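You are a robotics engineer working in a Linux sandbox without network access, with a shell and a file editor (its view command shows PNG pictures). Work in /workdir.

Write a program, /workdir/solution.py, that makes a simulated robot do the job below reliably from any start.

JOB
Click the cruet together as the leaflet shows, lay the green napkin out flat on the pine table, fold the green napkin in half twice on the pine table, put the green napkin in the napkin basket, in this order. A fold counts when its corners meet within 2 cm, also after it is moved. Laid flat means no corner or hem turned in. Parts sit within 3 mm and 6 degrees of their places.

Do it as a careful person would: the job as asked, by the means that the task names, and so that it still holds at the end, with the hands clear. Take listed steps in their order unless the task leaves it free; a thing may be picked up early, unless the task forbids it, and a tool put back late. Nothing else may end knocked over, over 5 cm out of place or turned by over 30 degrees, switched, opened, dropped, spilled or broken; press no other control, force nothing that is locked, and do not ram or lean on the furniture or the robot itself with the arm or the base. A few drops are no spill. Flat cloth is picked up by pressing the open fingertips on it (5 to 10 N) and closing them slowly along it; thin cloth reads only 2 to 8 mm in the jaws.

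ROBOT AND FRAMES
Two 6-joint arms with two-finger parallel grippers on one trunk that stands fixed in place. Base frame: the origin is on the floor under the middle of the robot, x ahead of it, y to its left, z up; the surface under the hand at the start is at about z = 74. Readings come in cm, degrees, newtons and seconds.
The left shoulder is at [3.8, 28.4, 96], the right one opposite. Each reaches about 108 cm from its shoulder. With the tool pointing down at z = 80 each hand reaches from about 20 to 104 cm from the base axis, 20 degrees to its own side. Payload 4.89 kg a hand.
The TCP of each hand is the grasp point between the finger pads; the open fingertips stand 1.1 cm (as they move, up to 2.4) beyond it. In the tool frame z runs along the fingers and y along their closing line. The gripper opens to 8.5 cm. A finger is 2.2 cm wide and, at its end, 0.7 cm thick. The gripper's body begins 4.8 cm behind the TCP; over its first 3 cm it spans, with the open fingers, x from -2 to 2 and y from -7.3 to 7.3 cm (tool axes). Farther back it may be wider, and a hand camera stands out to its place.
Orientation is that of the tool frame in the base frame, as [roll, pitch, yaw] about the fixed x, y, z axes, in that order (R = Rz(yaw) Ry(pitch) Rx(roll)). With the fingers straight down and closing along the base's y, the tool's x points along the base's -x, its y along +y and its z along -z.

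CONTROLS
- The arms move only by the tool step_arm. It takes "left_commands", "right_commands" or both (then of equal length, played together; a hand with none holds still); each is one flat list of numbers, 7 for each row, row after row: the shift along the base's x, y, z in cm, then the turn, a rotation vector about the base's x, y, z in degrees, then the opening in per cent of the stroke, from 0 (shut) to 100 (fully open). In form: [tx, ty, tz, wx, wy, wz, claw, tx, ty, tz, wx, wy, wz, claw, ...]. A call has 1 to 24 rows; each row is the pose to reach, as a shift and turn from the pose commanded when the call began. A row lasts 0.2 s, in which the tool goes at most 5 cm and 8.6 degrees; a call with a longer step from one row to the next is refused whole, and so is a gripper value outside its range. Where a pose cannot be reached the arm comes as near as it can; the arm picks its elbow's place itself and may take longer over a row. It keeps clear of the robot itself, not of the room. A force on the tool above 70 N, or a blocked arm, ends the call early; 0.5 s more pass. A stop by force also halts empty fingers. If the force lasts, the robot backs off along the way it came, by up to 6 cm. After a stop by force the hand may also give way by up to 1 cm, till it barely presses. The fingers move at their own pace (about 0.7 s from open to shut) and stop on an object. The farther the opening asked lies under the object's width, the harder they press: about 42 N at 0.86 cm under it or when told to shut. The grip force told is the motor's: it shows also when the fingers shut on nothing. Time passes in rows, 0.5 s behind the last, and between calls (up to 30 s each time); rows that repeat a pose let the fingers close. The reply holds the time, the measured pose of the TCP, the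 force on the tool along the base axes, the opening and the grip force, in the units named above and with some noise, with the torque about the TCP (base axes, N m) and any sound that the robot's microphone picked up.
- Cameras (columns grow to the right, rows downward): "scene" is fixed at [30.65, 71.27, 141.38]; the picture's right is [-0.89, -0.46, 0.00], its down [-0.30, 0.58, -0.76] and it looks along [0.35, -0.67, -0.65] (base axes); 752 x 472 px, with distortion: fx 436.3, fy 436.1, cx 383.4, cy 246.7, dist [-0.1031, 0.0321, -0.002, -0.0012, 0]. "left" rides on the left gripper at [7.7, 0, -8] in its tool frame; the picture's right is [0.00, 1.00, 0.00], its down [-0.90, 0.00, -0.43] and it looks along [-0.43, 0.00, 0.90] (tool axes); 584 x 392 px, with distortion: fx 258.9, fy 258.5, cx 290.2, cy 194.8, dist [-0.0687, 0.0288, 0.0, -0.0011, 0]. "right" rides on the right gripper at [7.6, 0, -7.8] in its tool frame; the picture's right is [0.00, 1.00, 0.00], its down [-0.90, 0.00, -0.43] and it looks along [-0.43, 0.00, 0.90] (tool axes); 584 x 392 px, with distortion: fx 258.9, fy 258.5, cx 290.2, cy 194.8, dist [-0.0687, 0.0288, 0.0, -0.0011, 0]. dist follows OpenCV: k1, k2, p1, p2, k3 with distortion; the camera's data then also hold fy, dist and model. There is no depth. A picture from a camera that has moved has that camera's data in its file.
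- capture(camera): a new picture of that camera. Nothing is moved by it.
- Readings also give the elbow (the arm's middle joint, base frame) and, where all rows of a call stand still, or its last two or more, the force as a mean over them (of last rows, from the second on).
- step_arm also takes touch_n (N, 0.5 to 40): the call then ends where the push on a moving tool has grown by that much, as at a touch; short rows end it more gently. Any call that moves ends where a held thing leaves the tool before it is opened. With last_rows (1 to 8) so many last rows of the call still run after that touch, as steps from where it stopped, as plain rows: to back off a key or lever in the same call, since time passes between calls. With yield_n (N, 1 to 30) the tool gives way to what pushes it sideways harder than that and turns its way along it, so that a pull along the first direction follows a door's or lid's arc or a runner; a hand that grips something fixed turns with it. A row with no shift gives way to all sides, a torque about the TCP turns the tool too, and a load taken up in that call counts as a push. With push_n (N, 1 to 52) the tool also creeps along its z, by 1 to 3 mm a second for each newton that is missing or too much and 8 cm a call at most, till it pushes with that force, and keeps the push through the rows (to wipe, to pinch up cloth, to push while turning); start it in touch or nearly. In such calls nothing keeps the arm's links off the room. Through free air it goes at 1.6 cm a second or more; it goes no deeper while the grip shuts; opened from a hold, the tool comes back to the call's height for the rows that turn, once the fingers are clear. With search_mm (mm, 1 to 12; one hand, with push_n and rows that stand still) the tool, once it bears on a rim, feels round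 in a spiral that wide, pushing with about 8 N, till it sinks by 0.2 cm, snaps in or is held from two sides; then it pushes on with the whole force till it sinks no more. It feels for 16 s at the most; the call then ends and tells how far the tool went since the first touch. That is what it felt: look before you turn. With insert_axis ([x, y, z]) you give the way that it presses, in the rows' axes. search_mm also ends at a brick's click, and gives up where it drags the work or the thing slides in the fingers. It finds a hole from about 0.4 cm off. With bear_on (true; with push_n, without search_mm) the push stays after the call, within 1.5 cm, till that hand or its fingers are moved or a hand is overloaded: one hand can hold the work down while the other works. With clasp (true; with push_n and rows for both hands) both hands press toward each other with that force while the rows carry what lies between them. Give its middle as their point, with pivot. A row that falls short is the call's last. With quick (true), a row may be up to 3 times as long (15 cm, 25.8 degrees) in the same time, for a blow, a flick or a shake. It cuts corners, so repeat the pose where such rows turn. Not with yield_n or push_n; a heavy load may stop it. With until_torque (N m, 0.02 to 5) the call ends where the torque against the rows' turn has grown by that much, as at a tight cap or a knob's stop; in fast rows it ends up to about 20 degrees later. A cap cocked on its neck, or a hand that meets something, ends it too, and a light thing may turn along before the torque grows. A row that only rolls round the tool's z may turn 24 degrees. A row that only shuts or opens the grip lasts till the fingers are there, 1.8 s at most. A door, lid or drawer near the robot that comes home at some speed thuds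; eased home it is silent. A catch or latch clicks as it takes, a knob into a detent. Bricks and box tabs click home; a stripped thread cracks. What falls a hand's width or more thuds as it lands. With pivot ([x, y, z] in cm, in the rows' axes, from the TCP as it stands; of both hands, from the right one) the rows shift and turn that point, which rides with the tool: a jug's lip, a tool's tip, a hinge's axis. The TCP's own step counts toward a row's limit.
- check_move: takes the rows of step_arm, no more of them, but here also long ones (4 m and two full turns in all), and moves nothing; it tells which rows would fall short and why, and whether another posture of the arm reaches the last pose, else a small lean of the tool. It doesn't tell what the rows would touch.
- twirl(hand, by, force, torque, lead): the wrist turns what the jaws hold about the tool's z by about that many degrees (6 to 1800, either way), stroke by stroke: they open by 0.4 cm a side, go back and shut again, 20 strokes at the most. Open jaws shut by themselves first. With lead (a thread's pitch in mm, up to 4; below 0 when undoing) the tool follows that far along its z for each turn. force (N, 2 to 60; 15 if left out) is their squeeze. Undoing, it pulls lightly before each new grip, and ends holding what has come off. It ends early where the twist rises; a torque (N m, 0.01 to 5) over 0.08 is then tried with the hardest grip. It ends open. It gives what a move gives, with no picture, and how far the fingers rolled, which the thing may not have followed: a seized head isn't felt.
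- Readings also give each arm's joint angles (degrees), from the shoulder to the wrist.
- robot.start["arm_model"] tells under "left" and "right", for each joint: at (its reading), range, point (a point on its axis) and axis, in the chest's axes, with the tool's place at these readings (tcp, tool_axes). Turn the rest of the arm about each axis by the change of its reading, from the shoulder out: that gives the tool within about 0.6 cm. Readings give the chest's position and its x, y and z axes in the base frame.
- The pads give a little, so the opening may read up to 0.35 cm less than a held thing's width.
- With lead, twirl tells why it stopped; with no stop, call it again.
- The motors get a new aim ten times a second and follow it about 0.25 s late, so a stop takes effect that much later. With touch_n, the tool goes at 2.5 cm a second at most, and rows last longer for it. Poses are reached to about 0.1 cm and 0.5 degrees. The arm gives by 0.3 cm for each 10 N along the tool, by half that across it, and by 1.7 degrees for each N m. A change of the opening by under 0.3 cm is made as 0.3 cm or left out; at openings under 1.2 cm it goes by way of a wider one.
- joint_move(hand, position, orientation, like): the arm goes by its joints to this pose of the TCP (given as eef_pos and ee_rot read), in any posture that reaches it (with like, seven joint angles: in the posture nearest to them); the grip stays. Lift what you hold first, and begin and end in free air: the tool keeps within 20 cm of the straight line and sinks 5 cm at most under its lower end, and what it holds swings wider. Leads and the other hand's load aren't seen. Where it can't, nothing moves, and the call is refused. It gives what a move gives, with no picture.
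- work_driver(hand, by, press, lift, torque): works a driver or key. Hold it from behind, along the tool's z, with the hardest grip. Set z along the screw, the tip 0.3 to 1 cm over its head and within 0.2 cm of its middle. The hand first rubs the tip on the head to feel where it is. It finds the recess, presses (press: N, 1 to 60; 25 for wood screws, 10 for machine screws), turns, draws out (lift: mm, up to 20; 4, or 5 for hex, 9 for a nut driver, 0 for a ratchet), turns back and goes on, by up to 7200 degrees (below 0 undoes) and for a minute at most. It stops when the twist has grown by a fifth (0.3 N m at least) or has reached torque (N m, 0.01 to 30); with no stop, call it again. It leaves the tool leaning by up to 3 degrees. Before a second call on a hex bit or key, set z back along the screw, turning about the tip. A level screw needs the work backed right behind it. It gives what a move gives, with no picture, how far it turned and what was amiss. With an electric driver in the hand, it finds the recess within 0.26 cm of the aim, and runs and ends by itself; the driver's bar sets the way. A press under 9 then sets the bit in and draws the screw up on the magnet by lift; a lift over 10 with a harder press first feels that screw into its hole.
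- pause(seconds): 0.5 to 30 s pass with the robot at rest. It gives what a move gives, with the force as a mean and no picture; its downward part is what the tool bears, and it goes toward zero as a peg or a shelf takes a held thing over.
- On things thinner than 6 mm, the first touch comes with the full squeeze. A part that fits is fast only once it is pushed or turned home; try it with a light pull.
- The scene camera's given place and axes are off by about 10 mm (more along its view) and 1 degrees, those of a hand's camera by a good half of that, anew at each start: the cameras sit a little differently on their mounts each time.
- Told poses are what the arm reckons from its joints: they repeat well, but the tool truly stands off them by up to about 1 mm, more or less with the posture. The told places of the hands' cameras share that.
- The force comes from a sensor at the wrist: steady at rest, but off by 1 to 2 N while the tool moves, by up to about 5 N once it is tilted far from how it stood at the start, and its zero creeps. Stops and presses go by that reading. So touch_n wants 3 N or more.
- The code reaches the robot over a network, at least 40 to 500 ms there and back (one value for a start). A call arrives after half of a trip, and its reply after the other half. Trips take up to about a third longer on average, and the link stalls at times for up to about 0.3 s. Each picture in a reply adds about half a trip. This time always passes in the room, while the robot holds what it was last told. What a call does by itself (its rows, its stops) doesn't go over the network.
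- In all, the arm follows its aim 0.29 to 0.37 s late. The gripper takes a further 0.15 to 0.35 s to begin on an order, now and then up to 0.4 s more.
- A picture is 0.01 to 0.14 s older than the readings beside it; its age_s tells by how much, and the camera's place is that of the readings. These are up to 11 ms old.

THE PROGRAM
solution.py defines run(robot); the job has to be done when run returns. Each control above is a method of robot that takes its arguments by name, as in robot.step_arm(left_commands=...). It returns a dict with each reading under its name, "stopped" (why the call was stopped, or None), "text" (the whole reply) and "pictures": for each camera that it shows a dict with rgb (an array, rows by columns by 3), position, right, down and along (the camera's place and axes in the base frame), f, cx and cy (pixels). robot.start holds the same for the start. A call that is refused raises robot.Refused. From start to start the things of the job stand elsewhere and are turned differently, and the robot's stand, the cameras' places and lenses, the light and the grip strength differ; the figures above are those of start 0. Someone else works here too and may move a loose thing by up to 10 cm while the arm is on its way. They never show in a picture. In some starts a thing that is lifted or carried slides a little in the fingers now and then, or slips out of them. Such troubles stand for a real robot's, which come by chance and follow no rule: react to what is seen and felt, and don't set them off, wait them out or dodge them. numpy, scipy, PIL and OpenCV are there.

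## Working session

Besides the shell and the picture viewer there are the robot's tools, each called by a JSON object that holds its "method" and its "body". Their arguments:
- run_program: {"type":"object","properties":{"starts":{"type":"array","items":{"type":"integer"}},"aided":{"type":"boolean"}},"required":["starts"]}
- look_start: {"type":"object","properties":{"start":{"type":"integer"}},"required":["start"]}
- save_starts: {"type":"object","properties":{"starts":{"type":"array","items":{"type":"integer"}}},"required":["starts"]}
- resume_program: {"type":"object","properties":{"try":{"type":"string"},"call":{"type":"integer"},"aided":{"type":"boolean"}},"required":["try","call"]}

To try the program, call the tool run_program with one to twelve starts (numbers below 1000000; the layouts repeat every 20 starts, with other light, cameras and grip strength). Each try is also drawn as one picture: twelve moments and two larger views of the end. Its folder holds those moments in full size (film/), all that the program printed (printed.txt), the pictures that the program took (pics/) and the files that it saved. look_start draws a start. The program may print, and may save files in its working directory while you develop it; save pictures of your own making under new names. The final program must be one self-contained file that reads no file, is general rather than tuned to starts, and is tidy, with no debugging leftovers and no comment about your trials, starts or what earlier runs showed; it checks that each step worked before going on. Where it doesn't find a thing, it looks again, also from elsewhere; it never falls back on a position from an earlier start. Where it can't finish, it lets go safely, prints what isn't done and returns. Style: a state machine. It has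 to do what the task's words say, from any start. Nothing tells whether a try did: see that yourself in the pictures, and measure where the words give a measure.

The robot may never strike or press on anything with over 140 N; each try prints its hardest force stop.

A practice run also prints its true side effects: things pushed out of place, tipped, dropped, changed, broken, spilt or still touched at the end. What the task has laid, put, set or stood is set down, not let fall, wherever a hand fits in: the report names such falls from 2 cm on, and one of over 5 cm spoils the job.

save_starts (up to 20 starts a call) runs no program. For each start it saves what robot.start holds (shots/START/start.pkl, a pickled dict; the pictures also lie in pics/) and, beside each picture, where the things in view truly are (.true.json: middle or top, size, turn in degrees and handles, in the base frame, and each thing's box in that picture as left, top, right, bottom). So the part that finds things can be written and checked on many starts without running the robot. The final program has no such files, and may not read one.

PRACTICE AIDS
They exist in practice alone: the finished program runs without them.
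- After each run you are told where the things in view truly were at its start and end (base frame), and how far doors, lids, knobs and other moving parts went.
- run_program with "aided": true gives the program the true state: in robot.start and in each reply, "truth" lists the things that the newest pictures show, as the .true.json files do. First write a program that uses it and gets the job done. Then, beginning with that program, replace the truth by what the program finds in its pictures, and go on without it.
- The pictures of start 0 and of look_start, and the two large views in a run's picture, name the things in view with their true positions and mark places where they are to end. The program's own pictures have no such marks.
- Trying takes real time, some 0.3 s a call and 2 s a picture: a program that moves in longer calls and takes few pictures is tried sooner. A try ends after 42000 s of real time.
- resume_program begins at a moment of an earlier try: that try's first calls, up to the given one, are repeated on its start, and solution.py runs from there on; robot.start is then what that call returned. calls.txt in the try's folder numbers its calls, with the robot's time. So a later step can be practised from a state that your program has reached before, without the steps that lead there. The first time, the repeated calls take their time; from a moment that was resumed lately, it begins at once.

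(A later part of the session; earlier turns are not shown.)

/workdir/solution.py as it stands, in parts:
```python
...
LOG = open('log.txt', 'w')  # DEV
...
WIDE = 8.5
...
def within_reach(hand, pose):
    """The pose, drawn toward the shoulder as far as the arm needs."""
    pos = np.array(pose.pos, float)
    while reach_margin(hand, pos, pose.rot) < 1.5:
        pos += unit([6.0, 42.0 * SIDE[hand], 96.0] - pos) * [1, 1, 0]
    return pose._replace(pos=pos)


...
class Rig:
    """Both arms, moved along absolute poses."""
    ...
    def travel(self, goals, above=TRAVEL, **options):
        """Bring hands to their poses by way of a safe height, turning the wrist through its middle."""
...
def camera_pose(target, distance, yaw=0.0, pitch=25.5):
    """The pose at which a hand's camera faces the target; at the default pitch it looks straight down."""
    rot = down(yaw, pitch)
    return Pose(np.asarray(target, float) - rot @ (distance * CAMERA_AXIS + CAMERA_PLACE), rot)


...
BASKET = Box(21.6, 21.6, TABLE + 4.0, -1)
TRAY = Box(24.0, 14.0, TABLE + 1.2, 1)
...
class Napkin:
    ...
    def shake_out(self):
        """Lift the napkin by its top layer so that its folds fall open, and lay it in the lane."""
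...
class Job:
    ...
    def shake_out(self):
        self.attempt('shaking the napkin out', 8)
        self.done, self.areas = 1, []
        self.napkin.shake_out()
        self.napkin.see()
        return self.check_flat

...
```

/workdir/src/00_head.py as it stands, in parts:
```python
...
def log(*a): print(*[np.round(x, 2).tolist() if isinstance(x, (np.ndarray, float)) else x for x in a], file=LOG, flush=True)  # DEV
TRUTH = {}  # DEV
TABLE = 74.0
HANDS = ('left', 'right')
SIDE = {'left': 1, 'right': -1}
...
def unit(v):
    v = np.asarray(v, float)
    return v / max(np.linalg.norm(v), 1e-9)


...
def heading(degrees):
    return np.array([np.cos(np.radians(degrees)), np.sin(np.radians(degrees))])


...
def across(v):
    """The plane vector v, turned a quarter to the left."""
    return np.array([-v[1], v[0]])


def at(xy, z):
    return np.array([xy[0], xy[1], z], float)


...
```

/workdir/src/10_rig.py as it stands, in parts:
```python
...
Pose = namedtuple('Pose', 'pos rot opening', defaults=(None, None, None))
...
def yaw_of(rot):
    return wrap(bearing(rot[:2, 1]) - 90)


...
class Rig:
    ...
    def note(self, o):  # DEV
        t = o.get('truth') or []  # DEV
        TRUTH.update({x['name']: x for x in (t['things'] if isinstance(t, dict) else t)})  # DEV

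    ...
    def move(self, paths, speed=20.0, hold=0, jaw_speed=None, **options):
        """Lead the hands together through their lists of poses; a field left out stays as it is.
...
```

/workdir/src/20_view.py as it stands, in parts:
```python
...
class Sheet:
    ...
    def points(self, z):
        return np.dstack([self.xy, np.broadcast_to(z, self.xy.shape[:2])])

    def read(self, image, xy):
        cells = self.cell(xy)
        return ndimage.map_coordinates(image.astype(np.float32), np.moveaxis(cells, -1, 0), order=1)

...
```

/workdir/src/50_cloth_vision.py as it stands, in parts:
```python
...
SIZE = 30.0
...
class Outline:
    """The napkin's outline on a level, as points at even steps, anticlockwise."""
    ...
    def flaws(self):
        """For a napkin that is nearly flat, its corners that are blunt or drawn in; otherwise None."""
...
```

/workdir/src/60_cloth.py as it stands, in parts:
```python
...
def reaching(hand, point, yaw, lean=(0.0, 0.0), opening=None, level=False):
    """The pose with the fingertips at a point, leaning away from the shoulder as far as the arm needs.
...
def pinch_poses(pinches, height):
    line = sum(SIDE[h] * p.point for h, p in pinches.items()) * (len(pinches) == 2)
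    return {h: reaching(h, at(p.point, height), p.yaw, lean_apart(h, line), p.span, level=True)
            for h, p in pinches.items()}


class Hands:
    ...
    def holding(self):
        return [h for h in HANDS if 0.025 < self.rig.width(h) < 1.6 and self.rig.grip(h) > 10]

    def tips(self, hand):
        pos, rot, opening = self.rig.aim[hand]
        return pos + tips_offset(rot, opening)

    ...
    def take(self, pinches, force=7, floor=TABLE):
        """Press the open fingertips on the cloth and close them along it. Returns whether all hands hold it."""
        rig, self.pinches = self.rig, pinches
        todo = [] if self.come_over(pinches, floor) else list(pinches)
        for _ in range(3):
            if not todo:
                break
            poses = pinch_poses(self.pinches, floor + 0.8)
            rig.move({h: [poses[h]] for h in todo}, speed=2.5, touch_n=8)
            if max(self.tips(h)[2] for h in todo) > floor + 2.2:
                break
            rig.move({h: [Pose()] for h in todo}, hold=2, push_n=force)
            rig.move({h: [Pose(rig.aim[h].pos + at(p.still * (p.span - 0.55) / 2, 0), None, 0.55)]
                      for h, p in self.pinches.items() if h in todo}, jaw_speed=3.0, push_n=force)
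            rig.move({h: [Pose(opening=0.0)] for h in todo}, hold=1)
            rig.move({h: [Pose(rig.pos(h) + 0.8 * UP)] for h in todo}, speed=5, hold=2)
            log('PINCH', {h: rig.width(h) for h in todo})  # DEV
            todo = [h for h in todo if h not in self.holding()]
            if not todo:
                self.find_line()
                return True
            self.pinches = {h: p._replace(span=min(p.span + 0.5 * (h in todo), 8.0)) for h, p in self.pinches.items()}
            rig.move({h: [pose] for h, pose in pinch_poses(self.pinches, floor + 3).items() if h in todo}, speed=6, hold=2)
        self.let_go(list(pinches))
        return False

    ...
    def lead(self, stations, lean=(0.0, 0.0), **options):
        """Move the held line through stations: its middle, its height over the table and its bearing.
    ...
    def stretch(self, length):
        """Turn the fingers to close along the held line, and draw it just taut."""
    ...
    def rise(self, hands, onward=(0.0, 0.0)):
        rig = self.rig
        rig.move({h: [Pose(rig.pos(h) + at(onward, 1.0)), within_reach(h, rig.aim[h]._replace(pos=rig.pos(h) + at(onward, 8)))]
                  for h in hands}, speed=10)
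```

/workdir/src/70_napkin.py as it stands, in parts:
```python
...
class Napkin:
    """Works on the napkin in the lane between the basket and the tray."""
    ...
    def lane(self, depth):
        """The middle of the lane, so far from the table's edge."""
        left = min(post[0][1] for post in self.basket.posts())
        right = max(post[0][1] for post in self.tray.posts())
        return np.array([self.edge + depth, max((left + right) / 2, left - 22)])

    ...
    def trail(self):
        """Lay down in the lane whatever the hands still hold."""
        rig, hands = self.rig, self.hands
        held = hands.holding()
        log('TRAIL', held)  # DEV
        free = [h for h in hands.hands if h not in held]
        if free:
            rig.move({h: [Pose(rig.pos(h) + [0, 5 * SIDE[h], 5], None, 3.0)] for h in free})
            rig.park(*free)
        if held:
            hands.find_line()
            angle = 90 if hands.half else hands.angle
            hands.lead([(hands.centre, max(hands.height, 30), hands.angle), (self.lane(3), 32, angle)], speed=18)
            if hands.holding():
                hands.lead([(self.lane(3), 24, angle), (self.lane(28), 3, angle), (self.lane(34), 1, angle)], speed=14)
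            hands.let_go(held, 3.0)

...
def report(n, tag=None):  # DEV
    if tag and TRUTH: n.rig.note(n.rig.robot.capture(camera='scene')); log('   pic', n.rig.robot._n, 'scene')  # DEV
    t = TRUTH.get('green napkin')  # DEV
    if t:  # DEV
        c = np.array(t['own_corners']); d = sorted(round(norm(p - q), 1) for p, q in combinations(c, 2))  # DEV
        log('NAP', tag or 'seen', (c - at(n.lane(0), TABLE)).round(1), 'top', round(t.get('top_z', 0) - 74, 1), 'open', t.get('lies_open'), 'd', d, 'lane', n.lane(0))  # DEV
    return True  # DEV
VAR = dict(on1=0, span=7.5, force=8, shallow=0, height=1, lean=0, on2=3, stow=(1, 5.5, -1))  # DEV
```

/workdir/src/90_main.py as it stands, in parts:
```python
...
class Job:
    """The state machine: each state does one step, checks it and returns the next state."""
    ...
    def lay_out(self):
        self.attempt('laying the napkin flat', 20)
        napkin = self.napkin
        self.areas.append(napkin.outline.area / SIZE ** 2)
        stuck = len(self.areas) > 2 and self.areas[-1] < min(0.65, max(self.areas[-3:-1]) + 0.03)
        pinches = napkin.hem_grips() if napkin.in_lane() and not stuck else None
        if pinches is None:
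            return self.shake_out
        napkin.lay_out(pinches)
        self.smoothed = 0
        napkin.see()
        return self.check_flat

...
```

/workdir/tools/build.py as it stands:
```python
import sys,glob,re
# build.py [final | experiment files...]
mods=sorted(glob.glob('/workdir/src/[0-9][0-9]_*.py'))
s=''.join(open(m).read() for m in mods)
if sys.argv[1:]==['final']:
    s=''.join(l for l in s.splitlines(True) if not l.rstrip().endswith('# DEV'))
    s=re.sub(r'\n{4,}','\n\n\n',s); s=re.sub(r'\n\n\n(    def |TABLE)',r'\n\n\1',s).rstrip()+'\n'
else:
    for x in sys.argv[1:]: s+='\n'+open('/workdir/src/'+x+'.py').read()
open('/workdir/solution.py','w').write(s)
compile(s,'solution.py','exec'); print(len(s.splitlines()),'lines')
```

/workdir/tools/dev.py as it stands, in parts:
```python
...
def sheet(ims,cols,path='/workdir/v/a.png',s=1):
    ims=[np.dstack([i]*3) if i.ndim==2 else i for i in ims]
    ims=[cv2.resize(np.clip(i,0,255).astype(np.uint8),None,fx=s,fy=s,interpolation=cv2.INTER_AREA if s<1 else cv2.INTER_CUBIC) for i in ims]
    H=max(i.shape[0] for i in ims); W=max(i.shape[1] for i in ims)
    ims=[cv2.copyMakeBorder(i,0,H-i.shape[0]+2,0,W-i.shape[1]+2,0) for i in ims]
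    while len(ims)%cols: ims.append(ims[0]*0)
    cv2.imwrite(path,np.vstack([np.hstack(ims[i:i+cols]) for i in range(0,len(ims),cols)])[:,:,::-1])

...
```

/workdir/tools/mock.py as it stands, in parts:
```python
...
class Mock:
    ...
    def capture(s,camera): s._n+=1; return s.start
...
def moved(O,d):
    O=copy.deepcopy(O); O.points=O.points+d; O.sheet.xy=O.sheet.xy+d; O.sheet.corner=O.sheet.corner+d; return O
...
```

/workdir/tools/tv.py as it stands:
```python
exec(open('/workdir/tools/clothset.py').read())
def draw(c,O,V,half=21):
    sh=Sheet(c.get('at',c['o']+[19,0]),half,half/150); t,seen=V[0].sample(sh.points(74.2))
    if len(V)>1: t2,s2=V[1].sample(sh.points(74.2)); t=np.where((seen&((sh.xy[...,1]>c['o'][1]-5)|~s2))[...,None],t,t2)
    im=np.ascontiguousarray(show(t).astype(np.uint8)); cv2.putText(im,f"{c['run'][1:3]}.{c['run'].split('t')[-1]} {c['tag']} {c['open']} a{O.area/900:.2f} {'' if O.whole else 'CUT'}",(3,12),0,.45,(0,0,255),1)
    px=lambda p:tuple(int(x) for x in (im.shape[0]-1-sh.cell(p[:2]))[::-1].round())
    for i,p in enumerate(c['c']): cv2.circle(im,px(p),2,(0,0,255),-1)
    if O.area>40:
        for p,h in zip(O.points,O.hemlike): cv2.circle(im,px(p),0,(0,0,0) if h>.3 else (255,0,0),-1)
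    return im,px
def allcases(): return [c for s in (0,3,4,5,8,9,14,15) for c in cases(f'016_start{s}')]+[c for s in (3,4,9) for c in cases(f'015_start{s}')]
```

View /workdir/v/a.png

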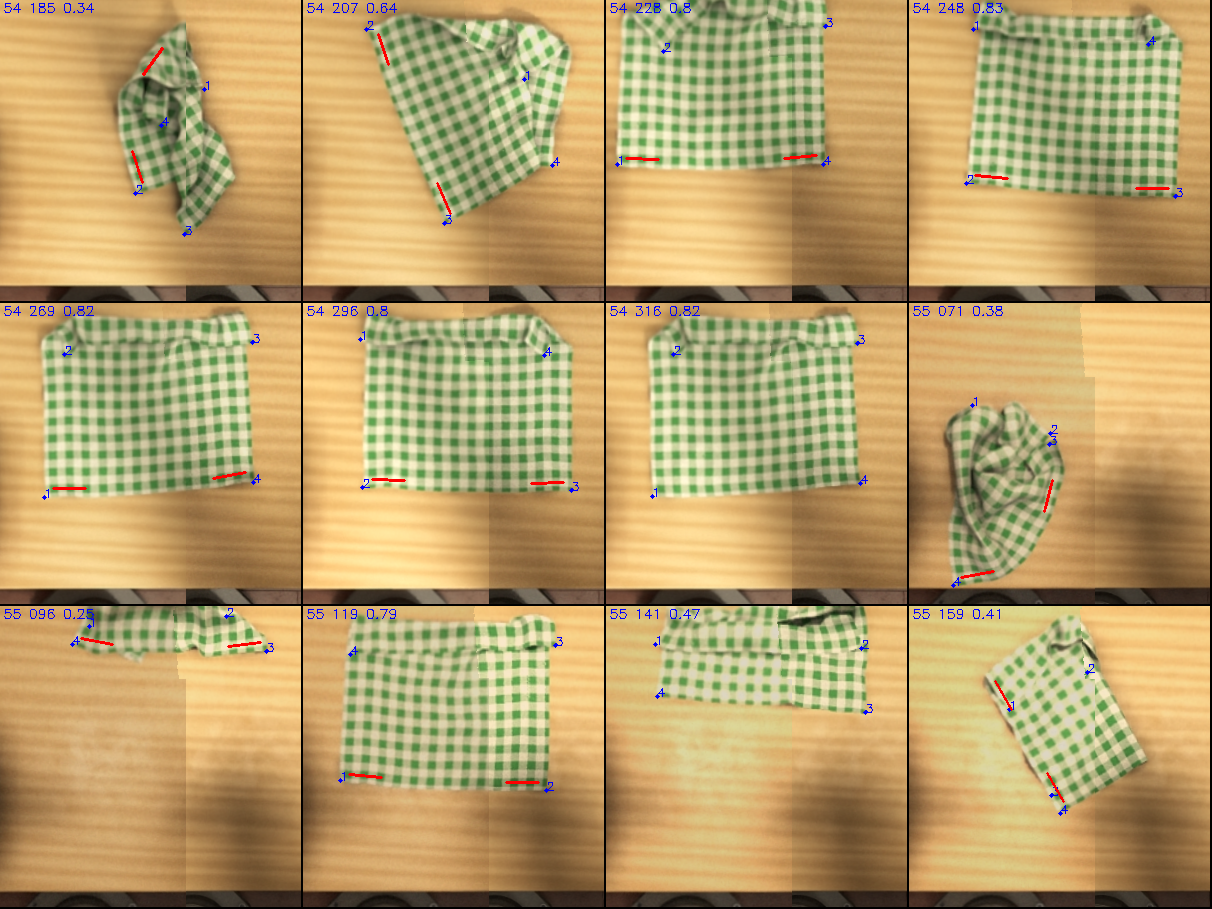

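```bash
cd /workdir && awk '/pic 228/,/pic 249/' runs/021_start54/log.txt | cut -c1-230; ls runs/021_start54/film
```

```text
   pic 228 right
box 21.6 [50.85, 30.6] 0.0 0.94
box 14.0 [51.0, -35.0] -3.0 1.02
NAP seen [[12.8, 14.8, 0.1], [32.8, 12.0, 0.1], [34.6, -14.3, 0.1], [15.0, -14.4, 1.0]] top 1.5 open 0.82 d [19.6, 20.2, 26.4, 29.3, 31.9, 36.4] lane [36.5, -2.2]
STATE check_flat
FLAT? 0.79 [28.76, 24.36] sides [23.19, 28.32, 22.25, 28.92] off [2.42, 4.26, 2.33, 3.19] ang [135.0, 151.0, 107.0, 112.0]
STATE lay_out
GRIPS 45.41 1.0 1.0 [[14.1, 11.3, 0], [15.9, -11.1, 10]]
#229 t=494.6 l [50.0, 16.05, 88.25] F[0.0, -0.8, 1.6] w4.51 g0.1 r [52.9, -20.3, 88.25] F[0.6, 0.2, 0.1] w4.47 g0.1   
#230 t=496.4 l [50.53, 9.08, 81.15] F[0.0, -0.5, 1.4] w4.51 g0.1 r [52.35, -13.29, 81.17] F[1.3, -0.4, 0.0] w4.47 g0.1   
#231 t=499.1 l [50.53, 9.1, 77.03] F[-0.3, -0.7, 1.1] w4.51 g0.0 r [52.33, -13.34, 76.97] F[0.6, -0.3, 0.1] w4.47 g0.0 touch_n  
#232 t=500.5 l [50.53, 9.07, 76.72] F[0.2, -0.3, 1.3] w4.51 g0.2 r [52.32, -13.31, 76.32] F[0.1, 0.4, 0.8] w4.51 g0.1 push_n  
#233 t=502.7 l [50.57, 7.13, 76.56] F[0.4, 1.4, 6.0] w0.57 g0.9 r [52.09, -11.37, 76.55] F[0.8, -2.0, 7.5] w0.4 g0.7 push_n  
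#234 t=504.3 l [50.58, 7.12, 76.53] F[-0.2, 0.5, 6.1] w0.0 g24.5 r [52.07, -11.35, 76.54] F[0.5, 0.7, 7.2] w0.21 g36.8   
#235 t=505.7 l [50.58, 7.13, 77.17] F[-0.1, -1.0, 0.3] w0.0 g24.4 r [51.97, -11.39, 77.13] F[0.5, 0.7, 0.0] w0.21 g36.6   
PINCH {'left': 0.0, 'right': 0.21}
#236 t=507.5 l [50.51, 9.12, 79.14] F[-0.2, -1.0, 0.5] w5.0 g0.0   
#237 t=509.3 l [50.57, 9.13, 76.95] F[-0.4, -0.2, 1.7] w5.0 g0.0 touch_n  
#238 t=510.7 l [50.6, 9.13, 76.54] F[-0.2, -0.4, 0.9] w5.0 g0.1 push_n  
#239 t=513.1 l [50.63, 6.9, 76.55] F[0.1, 1.2, 6.3] w0.44 g0.5 push_n  
#240 t=514.7 l [50.61, 6.86, 76.56] F[0.2, -1.1, 5.8] w0.21 g36.9   
#241 t=516.1 l [50.47, 6.91, 77.27] F[0.0, -0.7, 0.7] w0.21 g36.7   
PINCH {'left': 0.21}
#242 t=519.0 l [44.55, 6.91, 108.35] F[-0.3, -0.7, 0.5] w0.21 g37.0 r [44.53, -11.37, 108.42] F[1.0, 0.3, -0.6] w0.21 g37.2   
#243 t=520.4 l [44.59, 6.91, 108.33] F[0.0, -0.7, 0.2] w0.21 g36.2 r [44.52, -11.37, 108.42] F[1.0, 0.6, 0.6] w0.21 g36.7   
#244 t=521.8 l [44.55, 7.28, 108.38] F[0.0, -2.5, 1.0] w0.21 g36.5 r [44.55, -11.71, 108.43] F[0.4, 2.3, 0.8] w0.21 g36.7 touch_n stopped in row 4 (left hand): the force on the tool changed by as much as w 
STRETCH 18.55 2.4
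#245 t=524.8 l [34.02, 7.13, 78.92] F[0.4, -0.8, 1.0] w0.21 g37.0 r [33.98, -11.46, 78.85] F[0.8, 0.1, 0.6] w0.21 g37.1   
#246 t=529.0 l [71.47, 7.09, 77.28] F[-0.5, -1.2, 0.8] w0.21 g36.7 r [71.55, -11.54, 77.37] F[0.7, 1.3, 1.2] w0.21 g36.7   
#247 t=530.0 l [71.46, 7.03, 76.84] F[-0.1, -1.5, 1.1] w0.21 g36.7 r [71.51, -11.49, 76.91] F[0.8, 1.3, 1.0] w0.21 g36.7   
#248 t=531.3 l [71.43, 7.03, 76.72] F[-0.4, -1.1, 1.4] w0.21 g37.0 r [71.53, -11.47, 76.75] F[1.1, 1.2, 1.5] w0.21 g36.5 push_n  
#249 t=534.5 l [71.51, 10.02, 76.14] F[-0.2, -0.6, 1.0] w6.05 g0.1 r [71.53, -14.26, 76.2] F[-0.2, 1.3, 2.4] w5.48 g0.3 push_n  
#250 t=536.3 l [71.48, 10.03, 84.14] F[0.2, -0.2, 0.5] w6.05 g0.0 r [71.49, -14.28, 84.1] F[1.2, 0.3, 0.0] w5.48 g0.0   
#251 t=538.9 l [54.51, 9.83, 105.35] F[-0.1, -0.5, 0.7] w8.53 g0.0 r [54.52, -14.15, 105.33] F[1.2, 0.4, -1.1] w8.48 g0.0   
   pic 252 left
   pic 253 right
box 21.6 [50.85, 30.45] 0.0 0.95
box 14.0 [51.0, -35.0] -3.0 1.02
NAP seen [[34.9, 13.0, 0.2], [14.2, 12.8, 0.4], [13.8, -16.5, 0.1], [32.7, -12.7, 0.2]] top 1.9 open 0.8 d [19.3, 20.7, 25.9, 29.3, 31.5, 36.4] lane [36.5, -2.35]
STATE check_flat
FLAT? 0.78 [28.98, 24.07] sides [20.29, 28.45, 24.45, 28.8] off [5.83, 1.66, 2.77, 2.7] ang [154.0, 111.0, 108.0, 112.0]
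STATE lay_out
GRIPS 44.67 1.0 1.0 [[15.3, 9.1, -2], [14.9, -13.2, 2]]
#254 t=542.7 l [51.89, 13.86, 88.11] F[0.4, -0.4, 1.2] w4.51 g0.0 r [51.24, -22.54, 88.17] F[1.7, 0.4, 0.6] w4.47 g0.1   
#255 t=544.5 l [51.82, 6.77, 81.15] F[0.0, -0.4, 1.4] w4.51 g0.1 r [51.36, -15.56, 81.08] F[1.5, 0.2, 1.1] w4.47 g0.0   
#256 t=547.2 l [51.84, 6.81, 76.99] F[-0.1, -0.4, 1.8] w4.51 g0.1 r [51.43, -15.52, 76.9] F[0.4, 0.1, 0.7] w4.47 g0.1 touch_n  
#257 t=548.6 l [51.79, 6.81, 76.61] F[-0.2, -0.4, 1.4] w4.51 g0.1 r [51.44, -15.53, 76.31] F[0.8, 0.0, 2.1] w4.47 g0.2 push_n  
#258 t=550.8 l [51.76, 4.84, 76.54] F[0.1, 1.5, 5.8] w0.48 g0.0 r [51.41, -13.62, 76.54] F[0.2, -2.0, 8.4] w0.48 g0.2 push_n  
#259 t=552.5 l [51.78, 4.81, 76.54] F[0.1, -0.1, 5.6] w0.21 g36.8 r [51.38, -13.54, 76.52] F[1.0, 0.3, 3.8] w0.21 g37.2   
#260 t=553.9 l [51.74, 4.83, 77.22] F[-0.4, -0.4, 0.6] w0.21 g37.0 r [51.3, -13.48, 77.19] F[0.9, 0.8, -0.4] w0.21 g36.8   
PINCH {'left': 0.21, 'right': 0.21}
#261 t=556.7 l [44.5, 6.84, 108.35] F[0.1, -0.7, 0.6] w0.21 g36.5 r [44.49, -11.58, 108.34] F[0.8, -0.3, 0.5] w0.21 g37.1   
#262 t=558.1 l [44.49, 6.85, 108.35] F[0.3, -0.6, 0.9] w0.21 g36.7 r [44.5, -11.58, 108.33] F[0.8, 0.7, 0.2] w0.21 g37.1   
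#263 t=559.5 l [44.48, 7.17, 108.38] F[0.0, -3.3, 0.8] w0.21 g36.9 r [44.49, -11.84, 108.38] F[0.5, 2.6, -0.3] w0.21 g36.7 touch_n stopped in row 4 (left hand): the force on the tool changed by as much as w 
STRETCH 18.58 2.95
#264 t=562.5 l [34.0, 6.9, 78.99] F[0.5, -0.5, 1.0] w0.21 g36.8 r [33.97, -11.66, 78.9] F[0.8, 0.1, 1.0] w0.21 g36.8   
#265 t=566.7 l [71.49, 6.97, 77.29] F[-0.6, -0.7, 0.7] w0.21 g36.3 r [71.56, -11.64, 77.4] F[0.3, 0.8, 0.4] w0.21 g36.3   
#266 t=567.7 l [71.49, 6.94, 76.8] F[-0.2, -0.7, 1.3] w0.21 g37.2 r [71.57, -11.64, 76.86] F[0.6, 0.8, 1.4] w0.21 g36.6   
#267 t=568.9 l [71.49, 6.95, 76.71] F[0.2, -0.5, 1.6] w0.21 g36.5 r [71.55, -11.63, 76.73] F[0.6, 1.0, 1.9] w0.21 g37.2 push_n  
#268 t=572.1 l [71.5, 9.65, 76.19] F[-0.2, -0.9, 1.9] w5.52 g0.2 r [71.56, -14.38, 76.13] F[-0.5, 0.9, 5.1] w5.56 g0.7 push_n  
#269 t=574.0 l [71.52, 9.7, 84.1] F[-0.8, -0.3, 0.5] w5.52 g0.1 r [71.56, -14.36, 84.07] F[0.5, -0.4, -0.5] w5.52 g0.1   
#270 t=576.6 l [54.47, 9.61, 105.44] F[0.4, -0.1, 0.6] w8.53 g0.0 r [54.48, -14.36, 105.41] F[1.1, 0.6, -0.5] w8.53 g0.1   
   pic 271 left
   pic 272 right
box 21.6 [50.85, 30.6] 0.0 0.95
box 14.0 [51.0, -35.0] -3.0 1.03
NAP seen [[13.0, 14.6, 0.3], [32.8, 11.6, 0.1], [34.4, -14.2, 0.1], [14.8, -14.5, 0.7]] top 1.6 open 0.82 d [19.6, 20.0, 25.8, 29.2, 31.7, 35.9] lane [36.5, -2.2]
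STATE check_flat
#273 t=581.0 l [47.91, 51.97, 106.05] F[0.8, -0.6, 1.5] w8.53 g0.0 r [47.95, -52.05, 106.03] F[1.0, 0.2, 0.7] w8.53 g0.1   
00_0s.png
01_25s.png
02_58s.png
03_82s.png
04_108s.png
05_137s.png
06_185s.png
07_234s.png
08_296s.png
09_371s.png
10_482s.png
11_581s.png
```

View /workdir/runs/021_start54/film.png

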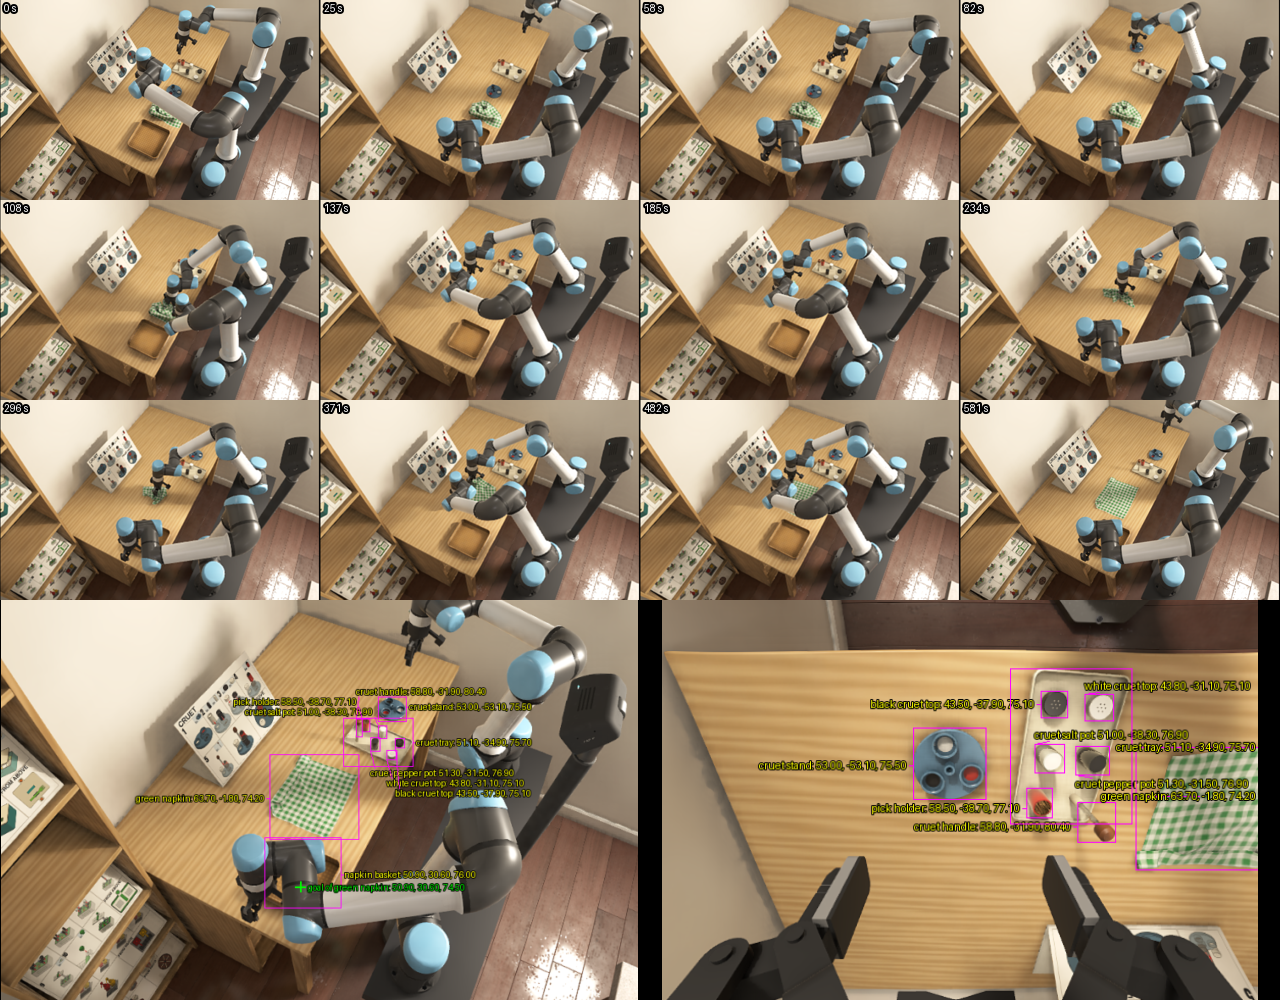

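```bash
cd /workdir && cat src/x11.py | cut -c1-260 | head -75; for r in 015_start3 015_start4 015_start9; do echo $r; grep -E "^(NAP|HEM|half|LOST)" runs/$r/log.txt | cut -c1-170 | head -14; done
```

```text
X=np.array([1.,0]); Y=np.array([0,1.]); Z2=np.zeros(2)
def flips(ps,span):
    hs=list(ps); best=None
    for f in product((0,180,-180),repeat=len(hs)):
        q={h:ps[h]._replace(yaw=ps[h].yaw+d) for h,d in zip(hs,f)}
        if max(abs(p.yaw) for p in q.values())>140: continue
        g=hand_gap(*pinch_poses(q,74,span).values()) if len(hs)==2 else 9
        sc=min(g,3)*50-sum(abs(p.yaw) for p in q.values())
        if best is None or sc>best[0]: best=(sc,q,g)
    return best[1]
def grab(n,ps,span,force=7):
    todo=dict(ps)
    for t in range(3):
        ok=n.pinch(todo,span=span+.5*t,force=force); log('PINCH',t,span,{h:n.rig.width(h) for h in todo})
        todo={h:p for h,p in todo.items() if h not in ok}
        if not todo:
            if len(ps)==2: n.take_line()
            return True
        n.rig.move({h:[Pose(opening=span)] for h in todo}); n.rise(todo,4)
    n.unpinch({h:Z2 for h in ps},force=0); return False
def lay(n,way,rel,span,slack=1.0):
    o=n.o; n.half=min(n.half,max(n.half-slack,6.8)); r=n.rig
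    t0=dict(n.turns)
    n.lead([(n.centre,3,n.angle),(n.centre,20,n.angle)],speed=18)
    n.turns={h:t if abs(t+90)<100 else t for h,t in n.turns.items()}
    n.lead([(o+(8 if way>0 else 20)*X,32,90)],speed=18,hold=2)
    n.stretch(29); log('half',n.half,[r.width(h) for h in HANDS]); scene(n,'hang')
    if way>0: n.lead([(o+4*X,30,90),(o+14*X,16,90),(o+28*X,3,90),(o+35*X,1,90)],speed=12)
    else:
        n.lead([(o+41*X,31,90)],lean=(20,0),hold=3)
        n.lead([(o+38*X,27,90)],lean=(15,0),speed=12)
        n.lead([(o+26*X,12,90),(o+14*X,3,90),(o+5*X,1,90)],speed=12)
    if rel=='slide':
        n.set_down(HANDS,10)
        for h in HANDS:
            p=r.aim[h].pos
            r.go(h,p+at(SIDE[h]*Y,0),opening=2.0,hold=2,push_n=3); r.go(h,r.aim[h].pos+at(6*SIDE[h]*Y,0),speed=5,push_n=3)
            if h=='left':
                r.move({h:[Pose(r.pos(h)+2.5*UP),Pose(at(p,r.pos(h)[2]+2.5),None,0.0),Pose(at(p,r.pos(h)[2]+.7))]},speed=10,hold=1); r.go(h,hold=1,push_n=10)
        n.rise(HANDS)
    else: n.unpinch({h:-SIDE[h]*Y for h in HANDS},span=span,force=4 if rel=='press' else 0)
def fit(c):
    m=np.median(c,0)*0+c.mean(0); w=np.ones(4)
    sg=np.sign(across(c[1]-c[0])@(c[2]-c[1])); q=np.array([heading(sg*90*i)*21.2 for i in range(4)]); z=c@[1,1j]; q=q@[1,1j]
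    for _ in range(20):
        zm,qm=w@z/w.sum(),w@q/w.sum(); R=(w*(z-zm)*np.conj(q-qm)).sum(); R/=abs(R); f=zm+R*(q-qm); e=abs(f-z); w=1/(.3+e)**2
    return np.column_stack([f.real,f.imag]),e
def iron(n,corner,mid,force):
    r=n.rig; d=unit(corner-mid); h='left' if d[1]>0 else 'right'; g='right' if h=='left' else 'left'; yaw=yaw_closing(d)
    ps=flips({h:Pinch(corner-8*d,yaw),g:Pinch(corner-27*d,yaw)},0); ps={k:ps[k] for k in HANDS}
    if n.come_down(ps,0.0): return
    r.go(g,hold=1,push_n=12); r.go(h,hold=1,push_n=force); r.go(h,r.aim[h].pos+at(9.5*d,0),speed=5,push_n=force); n.rise(HANDS)
def fold(n,a,b,d,L,span,lean,force=7,need=0):
    yaw=yaw_closing(d); ps=flips({'left':Pinch(a,yaw),'right':Pinch(b,yaw)},span)
    if not grab(n,ps,span,force): return False
    c,an=n.centre,n.angle
    n.lead([(c,L+1,an)],speed=10); n.lead([(c-8*d,L+1,an)],speed=10,hold=3); scene(n,'lifted')
    put(n,c-8*d,d,L,lean); return True
def put(n,c,d,L,lean,z=0):
    an=n.angle
    n.lead([(c+5*d,z+.8*L,an)],speed=10); n.lead([(c+(L+2)*d,z+1.5,an),(c+(L+3)*d,z+1,an)],lean=-lean*d,speed=10,hold=1); scene(n,'put')
    n.rig.move({h:[Pose(opening=1.6)] for h in HANDS},hold=2); n.rise(HANDS,6)
@guarded
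def run(robot):
    job,r,n,L=setup(robot); var={3:0,5:1,9:2,14:3,15:4,0:5,4:6,8:7}[L]
    rel=('slide','press','slide','open','slide','press','slide','open')[var]; span=(4.5,4.5,4.5,4.5,3.6,5.5,5.5,3.6)[var]; anch=(1,1,0,0,1,1,0,0)[var]
    c=see(n,'start'); c4=c[3]
    if var in (3,6):
        r.park('right')
        if not grab(n,{'left':Pinch(c4+[2.6,-2.0],-37+90-90)},4.5): return
        yaw=-37; r.move({'left':[reaching('left',at(p,74+z),yaw) for p,z in ((c4+[8,-3],12),(n.o+[16,4],44),(n.o+[34,4],42))]},hold=4); scene(n,'hang')
        r.move({'left':[reaching('left',at(p,74+z),yaw) for p,z in ((n.o+[30,4],32),(n.o+[14,4],8),(n.o+[3,4],1))]},speed=12); n.unpinch({'left':Z2},force=0)
    else:
        B,yb=(((11.5,-12.5),66),((15,-13.3),85))[var%2]
        if not grab(n,flips({'left':Pinch(c4+[1.9,-2.9],13),'right':Pinch(c4+B,yb)},4.5),4.5): return
015_start3
NAP start [[25.7, 10.6, 1.0], [21.8, -0.4, 0.1], [20.3, -0.2, 3.2], [0.5, 13.3, 0.1]] top 5.2 open 0.38 {}
half 5.56
NAP hang [[24.9, 10.6, 1.7], [22.3, -0.0, 0.1], [19.0, -3.7, 2.4], [1.2, 12.4, 0.1]] top 5.2 open 0.39 {}
NAP held [[28.7, 8.0, 0.1], [35.3, -8.0, 0.1], [10.0, -17.3, 3.0], [6.5, 6.9, 0.1]] top 3.2 open 0.7 {}
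NAP lay0 [[27.6, 8.0, 0.1], [33.7, -8.4, 0.1], [6.0, -18.8, 0.1], [6.1, 7.2, 0.1]] top 3.2 open 0.75 {}
HEM [33.7, -8.45] [6.0, -18.85] [0.35, -0.94] 1 -69.42
half 11.11
NAP hang [[6.3, 16.0, 11.2], [9.2, 11.4, 33.9], [10.2, -11.4, 33.5], [8.2, -10.8, 10.3]] top 35.6 open 0.24 {}
NAP held [[5.6, 14.8, 0.1], [34.3, 11.2, 0.9], [35.1, -11.3, 0.8], [6.0, -14.6, 0.1]] top 2.6 open 0.94 {}
NAP lay1 [[5.6, 14.8, 0.1], [34.4, 11.5, 0.1], [35.2, -14.4, 0.1], [6.0, -14.6, 0.1]] top 1.7 open 0.98 {}
HEM [35.2, -14.45] [6.0, -14.55] [0.0, -1.0] 1 -89.8
half 11.07
NAP hang [[7.1, -12.2, 4.6], [8.7, 15.4, 7.1], [9.7, 11.3, 33.8], [11.1, -12.1, 30.7]] top 34.5 open 0.11 {}
LOST
015_start4
NAP start [[25.5, 10.6, 1.0], [21.5, -0.4, 0.1], [20.0, -0.2, 3.2], [0.2, 13.3, 0.1]] top 5.2 open 0.38 {}
half 8.76
NAP hang [[24.0, 3.5, 8.6], [18.0, -6.5, 13.6], [23.5, -6.8, 35.1], [19.2, 9.3, 30.3]] top 36.8 open 0.12 {}
NAP held [[30.2, 4.5, 1.7], [19.0, -7.4, 0.1], [8.2, -8.5, 3.3], [5.5, 10.3, 1.0]] top 4.0 open 0.51 {}
NAP lay0 [[30.0, 4.1, 1.7], [18.0, -7.2, 0.1], [7.2, -10.5, 1.4], [4.6, 10.8, 0.3]] top 3.9 open 0.55 {}
HEM [4.65, 10.75] [29.95, 4.05] [0.26, 0.97] 1 75.17
half 12.31
NAP hang [[8.0, -14.2, 33.9], [6.2, -11.8, 10.4], [5.5, 15.7, 10.3], [9.8, 12.8, 32.8]] top 35.3 open 0.12 {}
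NAP held [[33.0, -14.0, 0.9], [9.0, -13.2, 0.2], [8.8, 15.8, 0.1], [34.8, 12.7, 0.1]] top 2.2 open 0.86 {}
NAP lay1 [[37.2, -13.0, 0.1], [9.0, -13.2, 0.2], [8.8, 15.8, 0.1], [34.8, 13.0, 0.1]] top 2.0 open 0.89 {}
HEM [37.25, -13.05] [8.95, -13.15] [0.0, -1.0] 1 -89.8
half 12.99
NAP hang [[9.5, 12.6, 31.9], [8.0, -13.2, 33.8], [7.5, -12.8, 7.3], [6.5, 15.0, 11.5]] top 35.9 open 0.11 {}
NAP held [[31.8, 12.6, 0.0], [33.0, -13.0, 0.8], [7.5, -14.4, 0.3], [9.8, 14.8, 0.9]] top 2.9 open 0.83 {}
015_start9
NAP start [[25.7, 11.8, 1.0], [21.8, 0.8, 0.1], [20.3, 1.0, 3.2], [0.5, 14.4, 0.1]] top 5.2 open 0.38 {}
half 8.46
NAP hang [[23.1, 3.1, 8.3], [17.3, -8.3, 13.5], [24.5, -9.4, 31.9], [19.5, 10.0, 33.9]] top 36.9 open 0.12 {}
NAP held [[30.8, 3.6, 0.1], [21.6, -10.0, 0.1], [10.1, -7.4, 0.5], [4.7, 10.4, 0.7]] top 4.0 open 0.58 {}
NAP lay0 [[30.4, 3.1, 0.1], [20.2, -10.0, 0.1], [7.9, -9.4, 1.7], [3.0, 9.8, 0.1]] top 3.9 open 0.61 {}
HEM [3.0, 9.75] [30.4, 3.05] [0.24, 0.97] 1 76.26
half 10.45
NAP hang [[9.7, -10.6, 33.7], [5.9, -8.0, 7.4], [7.1, 19.0, 13.8], [9.3, 12.4, 33.5]] top 35.2 open 0.2 {}
NAP held [[34.7, -10.4, 0.6], [7.3, -12.3, 1.6], [8.1, 16.0, 0.1], [34.4, 12.0, 0.5]] top 2.2 open 0.91 {}
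NAP lay1 [[35.5, -13.0, 0.1], [7.4, -12.3, 1.6], [8.2, 16.0, 0.1], [35.6, 15.2, 0.3]] top 1.6 open 0.98 {}
HEM [35.6, 15.15] [35.5, -13.05] [1.0, -0.0] 1 -0.2
half 10.38
NAP hang [[8.4, -12.3, 33.6], [4.6, -10.8, 10.4], [5.8, 16.8, 13.7], [9.1, 12.5, 33.4]] top 35.7 open 0.18 {}
NAP held [[31.1, -12.8, 0.1], [6.9, -12.8, 1.5], [8.4, 15.8, 0.1], [34.1, 12.2, 0.3]] top 3.0 open 0.89 {}
```

```bash
cd /workdir && python3 - <<'E'
import re
p='src/60_cloth.py'; s=open(p).read()
s=s.replace("poses = pinch_poses(self.pinches, floor + 0.8)","poses = pinch_poses(self.pinches, floor + 0.3)")
open(p,'w').write(s)
p='src/70_napkin.py'; s=open(p).read()
s=s.replace("""            hands.lead([(hands.centre, max(hands.height, 30), hands.angle), (self.lane(3), 32, angle)], speed=18)
            if hands.holding():
                hands.lead([(self.lane(3), 24, angle), (self.lane(28), 3, angle), (self.lane(34), 1, angle)], speed=14)""",
"""            hands.lead([(hands.centre, max(hands.height, 30), hands.angle), (self.lane(11), 32, angle)], speed=18)
            if hands.holding():
                hands.lead([(self.lane(12), 24, angle), (self.lane(30), 3, angle), (self.lane(35), 1, angle)], speed=14)""")
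open(p,'w').write(s)
p='src/90_main.py'; s=open(p).read()
s=s.replace("stuck = len(self.areas) > 2 and self.areas[-1] < min(0.65, max(self.areas[-3:-1]) + 0.03)","stuck = len(self.areas) > 3 and max(self.areas[-3:]) < min(0.65, max(self.areas[:-3]) + 0.03)")
open(p,'w').write(s)
E
cat > src/x17.py <<'E'
SKIP=470
KS=[0,3,4,5,7,8,9,14,15,16,18,19]
def variant(L):
    k=KS.index(L)
    return dict(k=k,n=0,on1=(0,2)[k%2],span=(7.5,8,6.5)[k%3],force=(8,8,10,6)[k%4] if k%3!=1 else 8,shallow=k in(2,7,9),height=(1,2.5)[k//2%2],lean=(0,15)[k//3%2],on2=(3,0,4)[k//4],
        stow=((1,5.5,-1),(.5,6,1),(-.8,6.5,0),(1.5,6.5,0))[(k+k//4)%4])
DR=dict(A=([(-4,33),(-4,5)],[(3,3),(29,2),(33,1)]),B=([(-3,33),(-3,17)],[(22,17),(31,5),(37,1)]),C=([(-3,33),(-3,9)],[(26,9),(33,3),(38,1)]),
  D=([(0,33),(0,29)],[(2,23),(28,4),(38,1)]),F=([(-2.5,33),(-2.5,2.5)],[(3,1.5),(35,1)]),E=([(40,32)],[(38,27),(26,12),(14,3),(5,1)]))
def shots(n,tag):
    log('SHOT',tag)
    for h in HANDS: n.rig.note(n.rig.robot.capture(camera=h)); log('   pic',n.rig.robot._n,h)
def grip_at(self,index,sense):
    start,first,last=(self.points[(index+sense*steps)%len(self.points)] for steps in (0,4,24))
    way=unit(last-first); inward=sense*across(way); a0,span,i0=VAR['geo']
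    for along,inside in sorted(product(a0+np.array((0,.6,1.2,1.8)),i0+np.array((0,.5,1,1.6))),key=sum):
        point=start+along*way+((first-start)@inward+inside)*inward
        if self.sheet.read(self.depth,np.array([point-span/2*way,point+span/2*way])).min()>.4: break
    return point,way
Outline.grip_at=grip_at
_hem=Napkin.hem_grips
def hem_grips(self):
    k,n=VAR['k'],VAR['n']
    VAR['geo']=(3.2,4.5,1.2) if n<1 else ((3.2,4.5,1.2),(2.5,3.6,1.2),(4.6,4.5,1.2))[(k+n//2)%3]
    ps=_hem(self)
    return ps and {h:p._replace(span=VAR['geo'][1]) for h,p in ps.items()}
Napkin.hem_grips=hem_grips
def lay_out(self,pinches):
    hands,rig=self.hands,self.rig; k,n=VAR['k'],VAR['n']; VAR['n']+=1
    d='BCDE'[k%4] if n==0 else 'ABCD'[(k//3+n)%4]
    if n==2 and k in(1,6): d='F'
    rel=(k+n)%2; pic=n in(2,3); log('LAY',n,d,VAR['geo'],rel)
    if not hands.take(pinches): return
    if pic: shots(self,'pinched')
    st=lambda w:[(self.lane(x),z,90) for x,z in w]
    if not(hands.lead([(hands.centre,4,hands.angle),((hands.centre+self.lane(14))/2,24,hands.angle),(self.lane(12),33,90)],speed=18) and hands.stretch(SIZE-3)): return self.trail()
    if pic: shots(self,'hang')
    if not hands.lead(st(DR[d][0]),speed=15,hold=3): return self.trail()
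    if d=='F':
        report(self,'down')
        for x in(12,22,26,29,32): hands.lead(st([(x,1.2)]),speed=12); report(self,f'at{x}')
        hands.lead(st([(35,1)]),speed=12)
    elif not hands.lead(st(DR[d][1]),speed=12): return self.trail()
    report(self,'held')
    out={h:at(SIDE[h]*heading(hands.angle),0) for h in HANDS}
    rig.move({h:[reaching(h,at(hands.tips(h)-rel*out[h],TABLE+.25),yaw_of(rig.aim[h].rot),level=True)] for h in HANDS},speed=4)
    rig.move({h:[Pose()] for h in HANDS},hold=2,push_n=7)
    if rel: rig.move({h:[Pose(rig.aim[h].pos+.9*out[h])] for h in HANDS},speed=3,push_n=7)
    if pic: shots(self,'pressed')
    sp={h:hands.pinches[h].span+1 for h in HANDS}
    rig.move({h:[Pose(rig.aim[h].pos+out[h]*sp[h]/2,None,sp[h])] for h in HANDS},jaw_speed=3.0,hold=2,push_n=7)
    if pic: shots(self,'opened')
    hands.rise(HANDS)
Napkin.lay_out=lay_out
def check_flat(self):
    n=self.napkin; n.outline.flaws(); op=TRUTH['green napkin']['lies_open']; t=self.rig.reply['time']
    if op>.94 and (VAR['n']>=4 or t>300): return self.fold_once
    return self.lay_out
Job.check_flat=check_flat
E
python3 tools/build.py xl x17 && cat tools/mock.py | head -50
```

```text
1657 lines
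exec(open('/workdir/tools/tv.py').read())
import copy
os.makedirs('/tmp/m',exist_ok=True); os.chdir('/tmp/m')
class Mock:
    Refused=ValueError
    def __init__(s):
        s.start=pickle.load(open('/workdir/shots/0/start.pkl','rb')); s.o={k:v for k,v in s.start.items()}; s._n=0; s.o['stopped']=None; s.o['text']=''; s.worst={}; s.lose=None
    def step_arm(s,**k):
        s._n+=1; s.o=dict(s.o); T=0
        for h in HANDS:
            if h+'_commands' in k:
                R=np.array(k[h+'_commands']).reshape(-1,7); assert len(R)<=24; T=len(R)*.2+.7
                assert np.linalg.norm(np.diff(np.vstack([np.zeros(3),R[:,:3]]),axis=0),axis=1).max()<=5
                p0=np.array(s.o[h+'_eef_pos']); r0=Rotation.from_euler('xyz',s.o[h+'_ee_rot'],degrees=True)
                for row in R:
                    p=p0+row[:3]; r=Rotation.from_rotvec(row[3:6],degrees=True)*r0; m=reach_margin(h,p,r.as_matrix())
                    if m<.3: s.worst[s._n,h]=(round(m,1),p.round(0).tolist())
                s.o[h+'_eef_pos']=p.round(2).tolist(); s.o[h+'_ee_rot']=r.as_euler('xyz',degrees=True).tolist()
                s.o[h+'_gripper_width']=max(round(row[6]*.085,2),.15); s.o[h+'_grasp_force']=30 if row[6]<1 else 0
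                if s.lose==h and p[2]>100 and row[6]<1: s.o[h+'_gripper_width']=0; s.lose=None
        s.o['time']=round(s.o['time']+T,1); return s.o
    def capture(s,camera): s._n+=1; return s.start
    def pause(s,seconds): return s.o
def shape(c,l,w,a=0):
    O=Outline.__new__(Outline); O.sheet=Sheet(c,30,.125); d=O.sheet.xy-c; O.mask=(abs(d@heading(a))<l/2)&(abs(d@heading(a+90))<w/2); O.area=l*w; O._trace(O.mask*np.exp(4j*np.radians(a))); return O
def moved(O,d):
    O=copy.deepcopy(O); O.points=O.points+d; O.sheet.xy=O.sheet.xy+d; O.sheet.corner=O.sheet.corner+d; return O
if __name__=='__main__':
  C=[c for c in allcases() if c['open']<.9 and c['tag'][-1] in 't0'][::2]; OS=[(Outline(vs(c),c['o']+[19,0]),c['o']) for c in C]
  for edge,by in ((51.5,17.5),(31.5,22.5),(46.5,32),(51.5,32),(36.5,16.3),(31.5,36)):
    m=Mock(); LOG=open('log.txt','w'); r=Rig(m); o=np.array([edge,by-32]); N=Napkin(r,edge,BASKET._replace(centre=o+[15,32],yaw=2),TRAY._replace(centre=o+[16,-35],yaw=7)); none=0
    def up(): r.travel({h:within_reach(h,camera_pose(at(N.lane(23)+[0,12*SIDE[h]],74),42,0,10))._replace(opening=WIDE) for h in HANDS})
    for k,(O,o0) in enumerate(OS):
        up(); N.outline=moved(O,o-o0); p=N.hem_grips(); m.lose={3:'left',4:'right'}.get(k)
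        if p: N.lay_out(p)
        else: none+=1; N.shake_out()
    t=m.o['time']; up(); N.outline=shape(N.lane(21),29.3,29.3,4); assert N.outline.flaws()==[]; N.smooth([0,1,2,3]); up(); N.fold_once(); up(); N.outline=shape(N.lane(19),14.5,29.3,3); N.fold_again(); up()
    N.outline=shape(N.lane(18)+[0,5],14.5,14.5,3); N.stow(); up(); N.outline=shape(N.basket.centre,14.5,14.5,3); N.shake_out(); up(); r.park(*HANDS)
    print(edge,by,m._n,'t/lay',round(t/len(OS)),'rest',round(m.o['time']-t),'none',none,m.worst); LOG.flush(); os.system("grep -E -B1 'CLOSE|Error|fell' log.txt | cut -c1-170 | head -8; grep -c TRAIL log.txt")
```

```bash
cd /workdir && ls runs | tail -3 && tail -5 solution.py && cat > tools/mock2.py <<'E'
exec(open('/workdir/tools/mock.py').read().split("if __name__")[0])
exec(open('/workdir/src/'+sys.argv[1]+'.py').read())
C=[c for c in allcases() if c['open']<.9 and c['tag'][-1] in 't0'][::3]; OS=[(Outline(vs(c),c['o']+[19,0]),c['o']) for c in C]
for j,(edge,by) in enumerate(((51.5,17.5),(31.5,22.5),(46.5,32),(51.5,32))):
    m=Mock(); LOG=open('log.txt','w'); r=Rig(m); o=np.array([edge,by-32]); N=Napkin(r,edge,BASKET._replace(centre=o+[15,32],yaw=2),TRAY._replace(centre=o+[16,-35],yaw=7)); none=0
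    VAR.update(variant((3,8,5,4)[j]))
    def up(): r.travel({h:within_reach(h,camera_pose(at(N.lane(23)+[0,12*SIDE[h]],74),42,0,10))._replace(opening=WIDE) for h in HANDS})
    for k,(O,o0) in enumerate(OS):
        up(); N.outline=moved(O,o-o0); p=N.hem_grips()
        if p: N.lay_out(p)
        else: none+=1; N.shake_out()
    print(edge,by,m._n,len(OS),'t/lay',round(m.o['time']/len(OS)),'none',none,m.worst); LOG.flush(); os.system("grep -E -B1 'CLOSE|Error|fell' log.txt | cut -c1-170 | head -8; grep -c TRAIL log.txt")
E
python3 tools/mock2.py x17
```

```text
021_start56
021_start58
021_start59
def check_flat(self):
    n=self.napkin; n.outline.flaws(); op=TRUTH['green napkin']['lies_open']; t=self.rig.reply['time']
    if op>.94 and (VAR['n']>=4 or t>300): return self.fold_once
    return self.lay_out
Job.check_flat=check_flat
0
0
0
0
51.5 17.5 179 9 t/lay 42 none 0 {}
31.5 22.5 174 9 t/lay 42 none 0 {}
46.5 32 174 9 t/lay 41 none 0 {}
51.5 32 173 9 t/lay 41 none 0 {}
```

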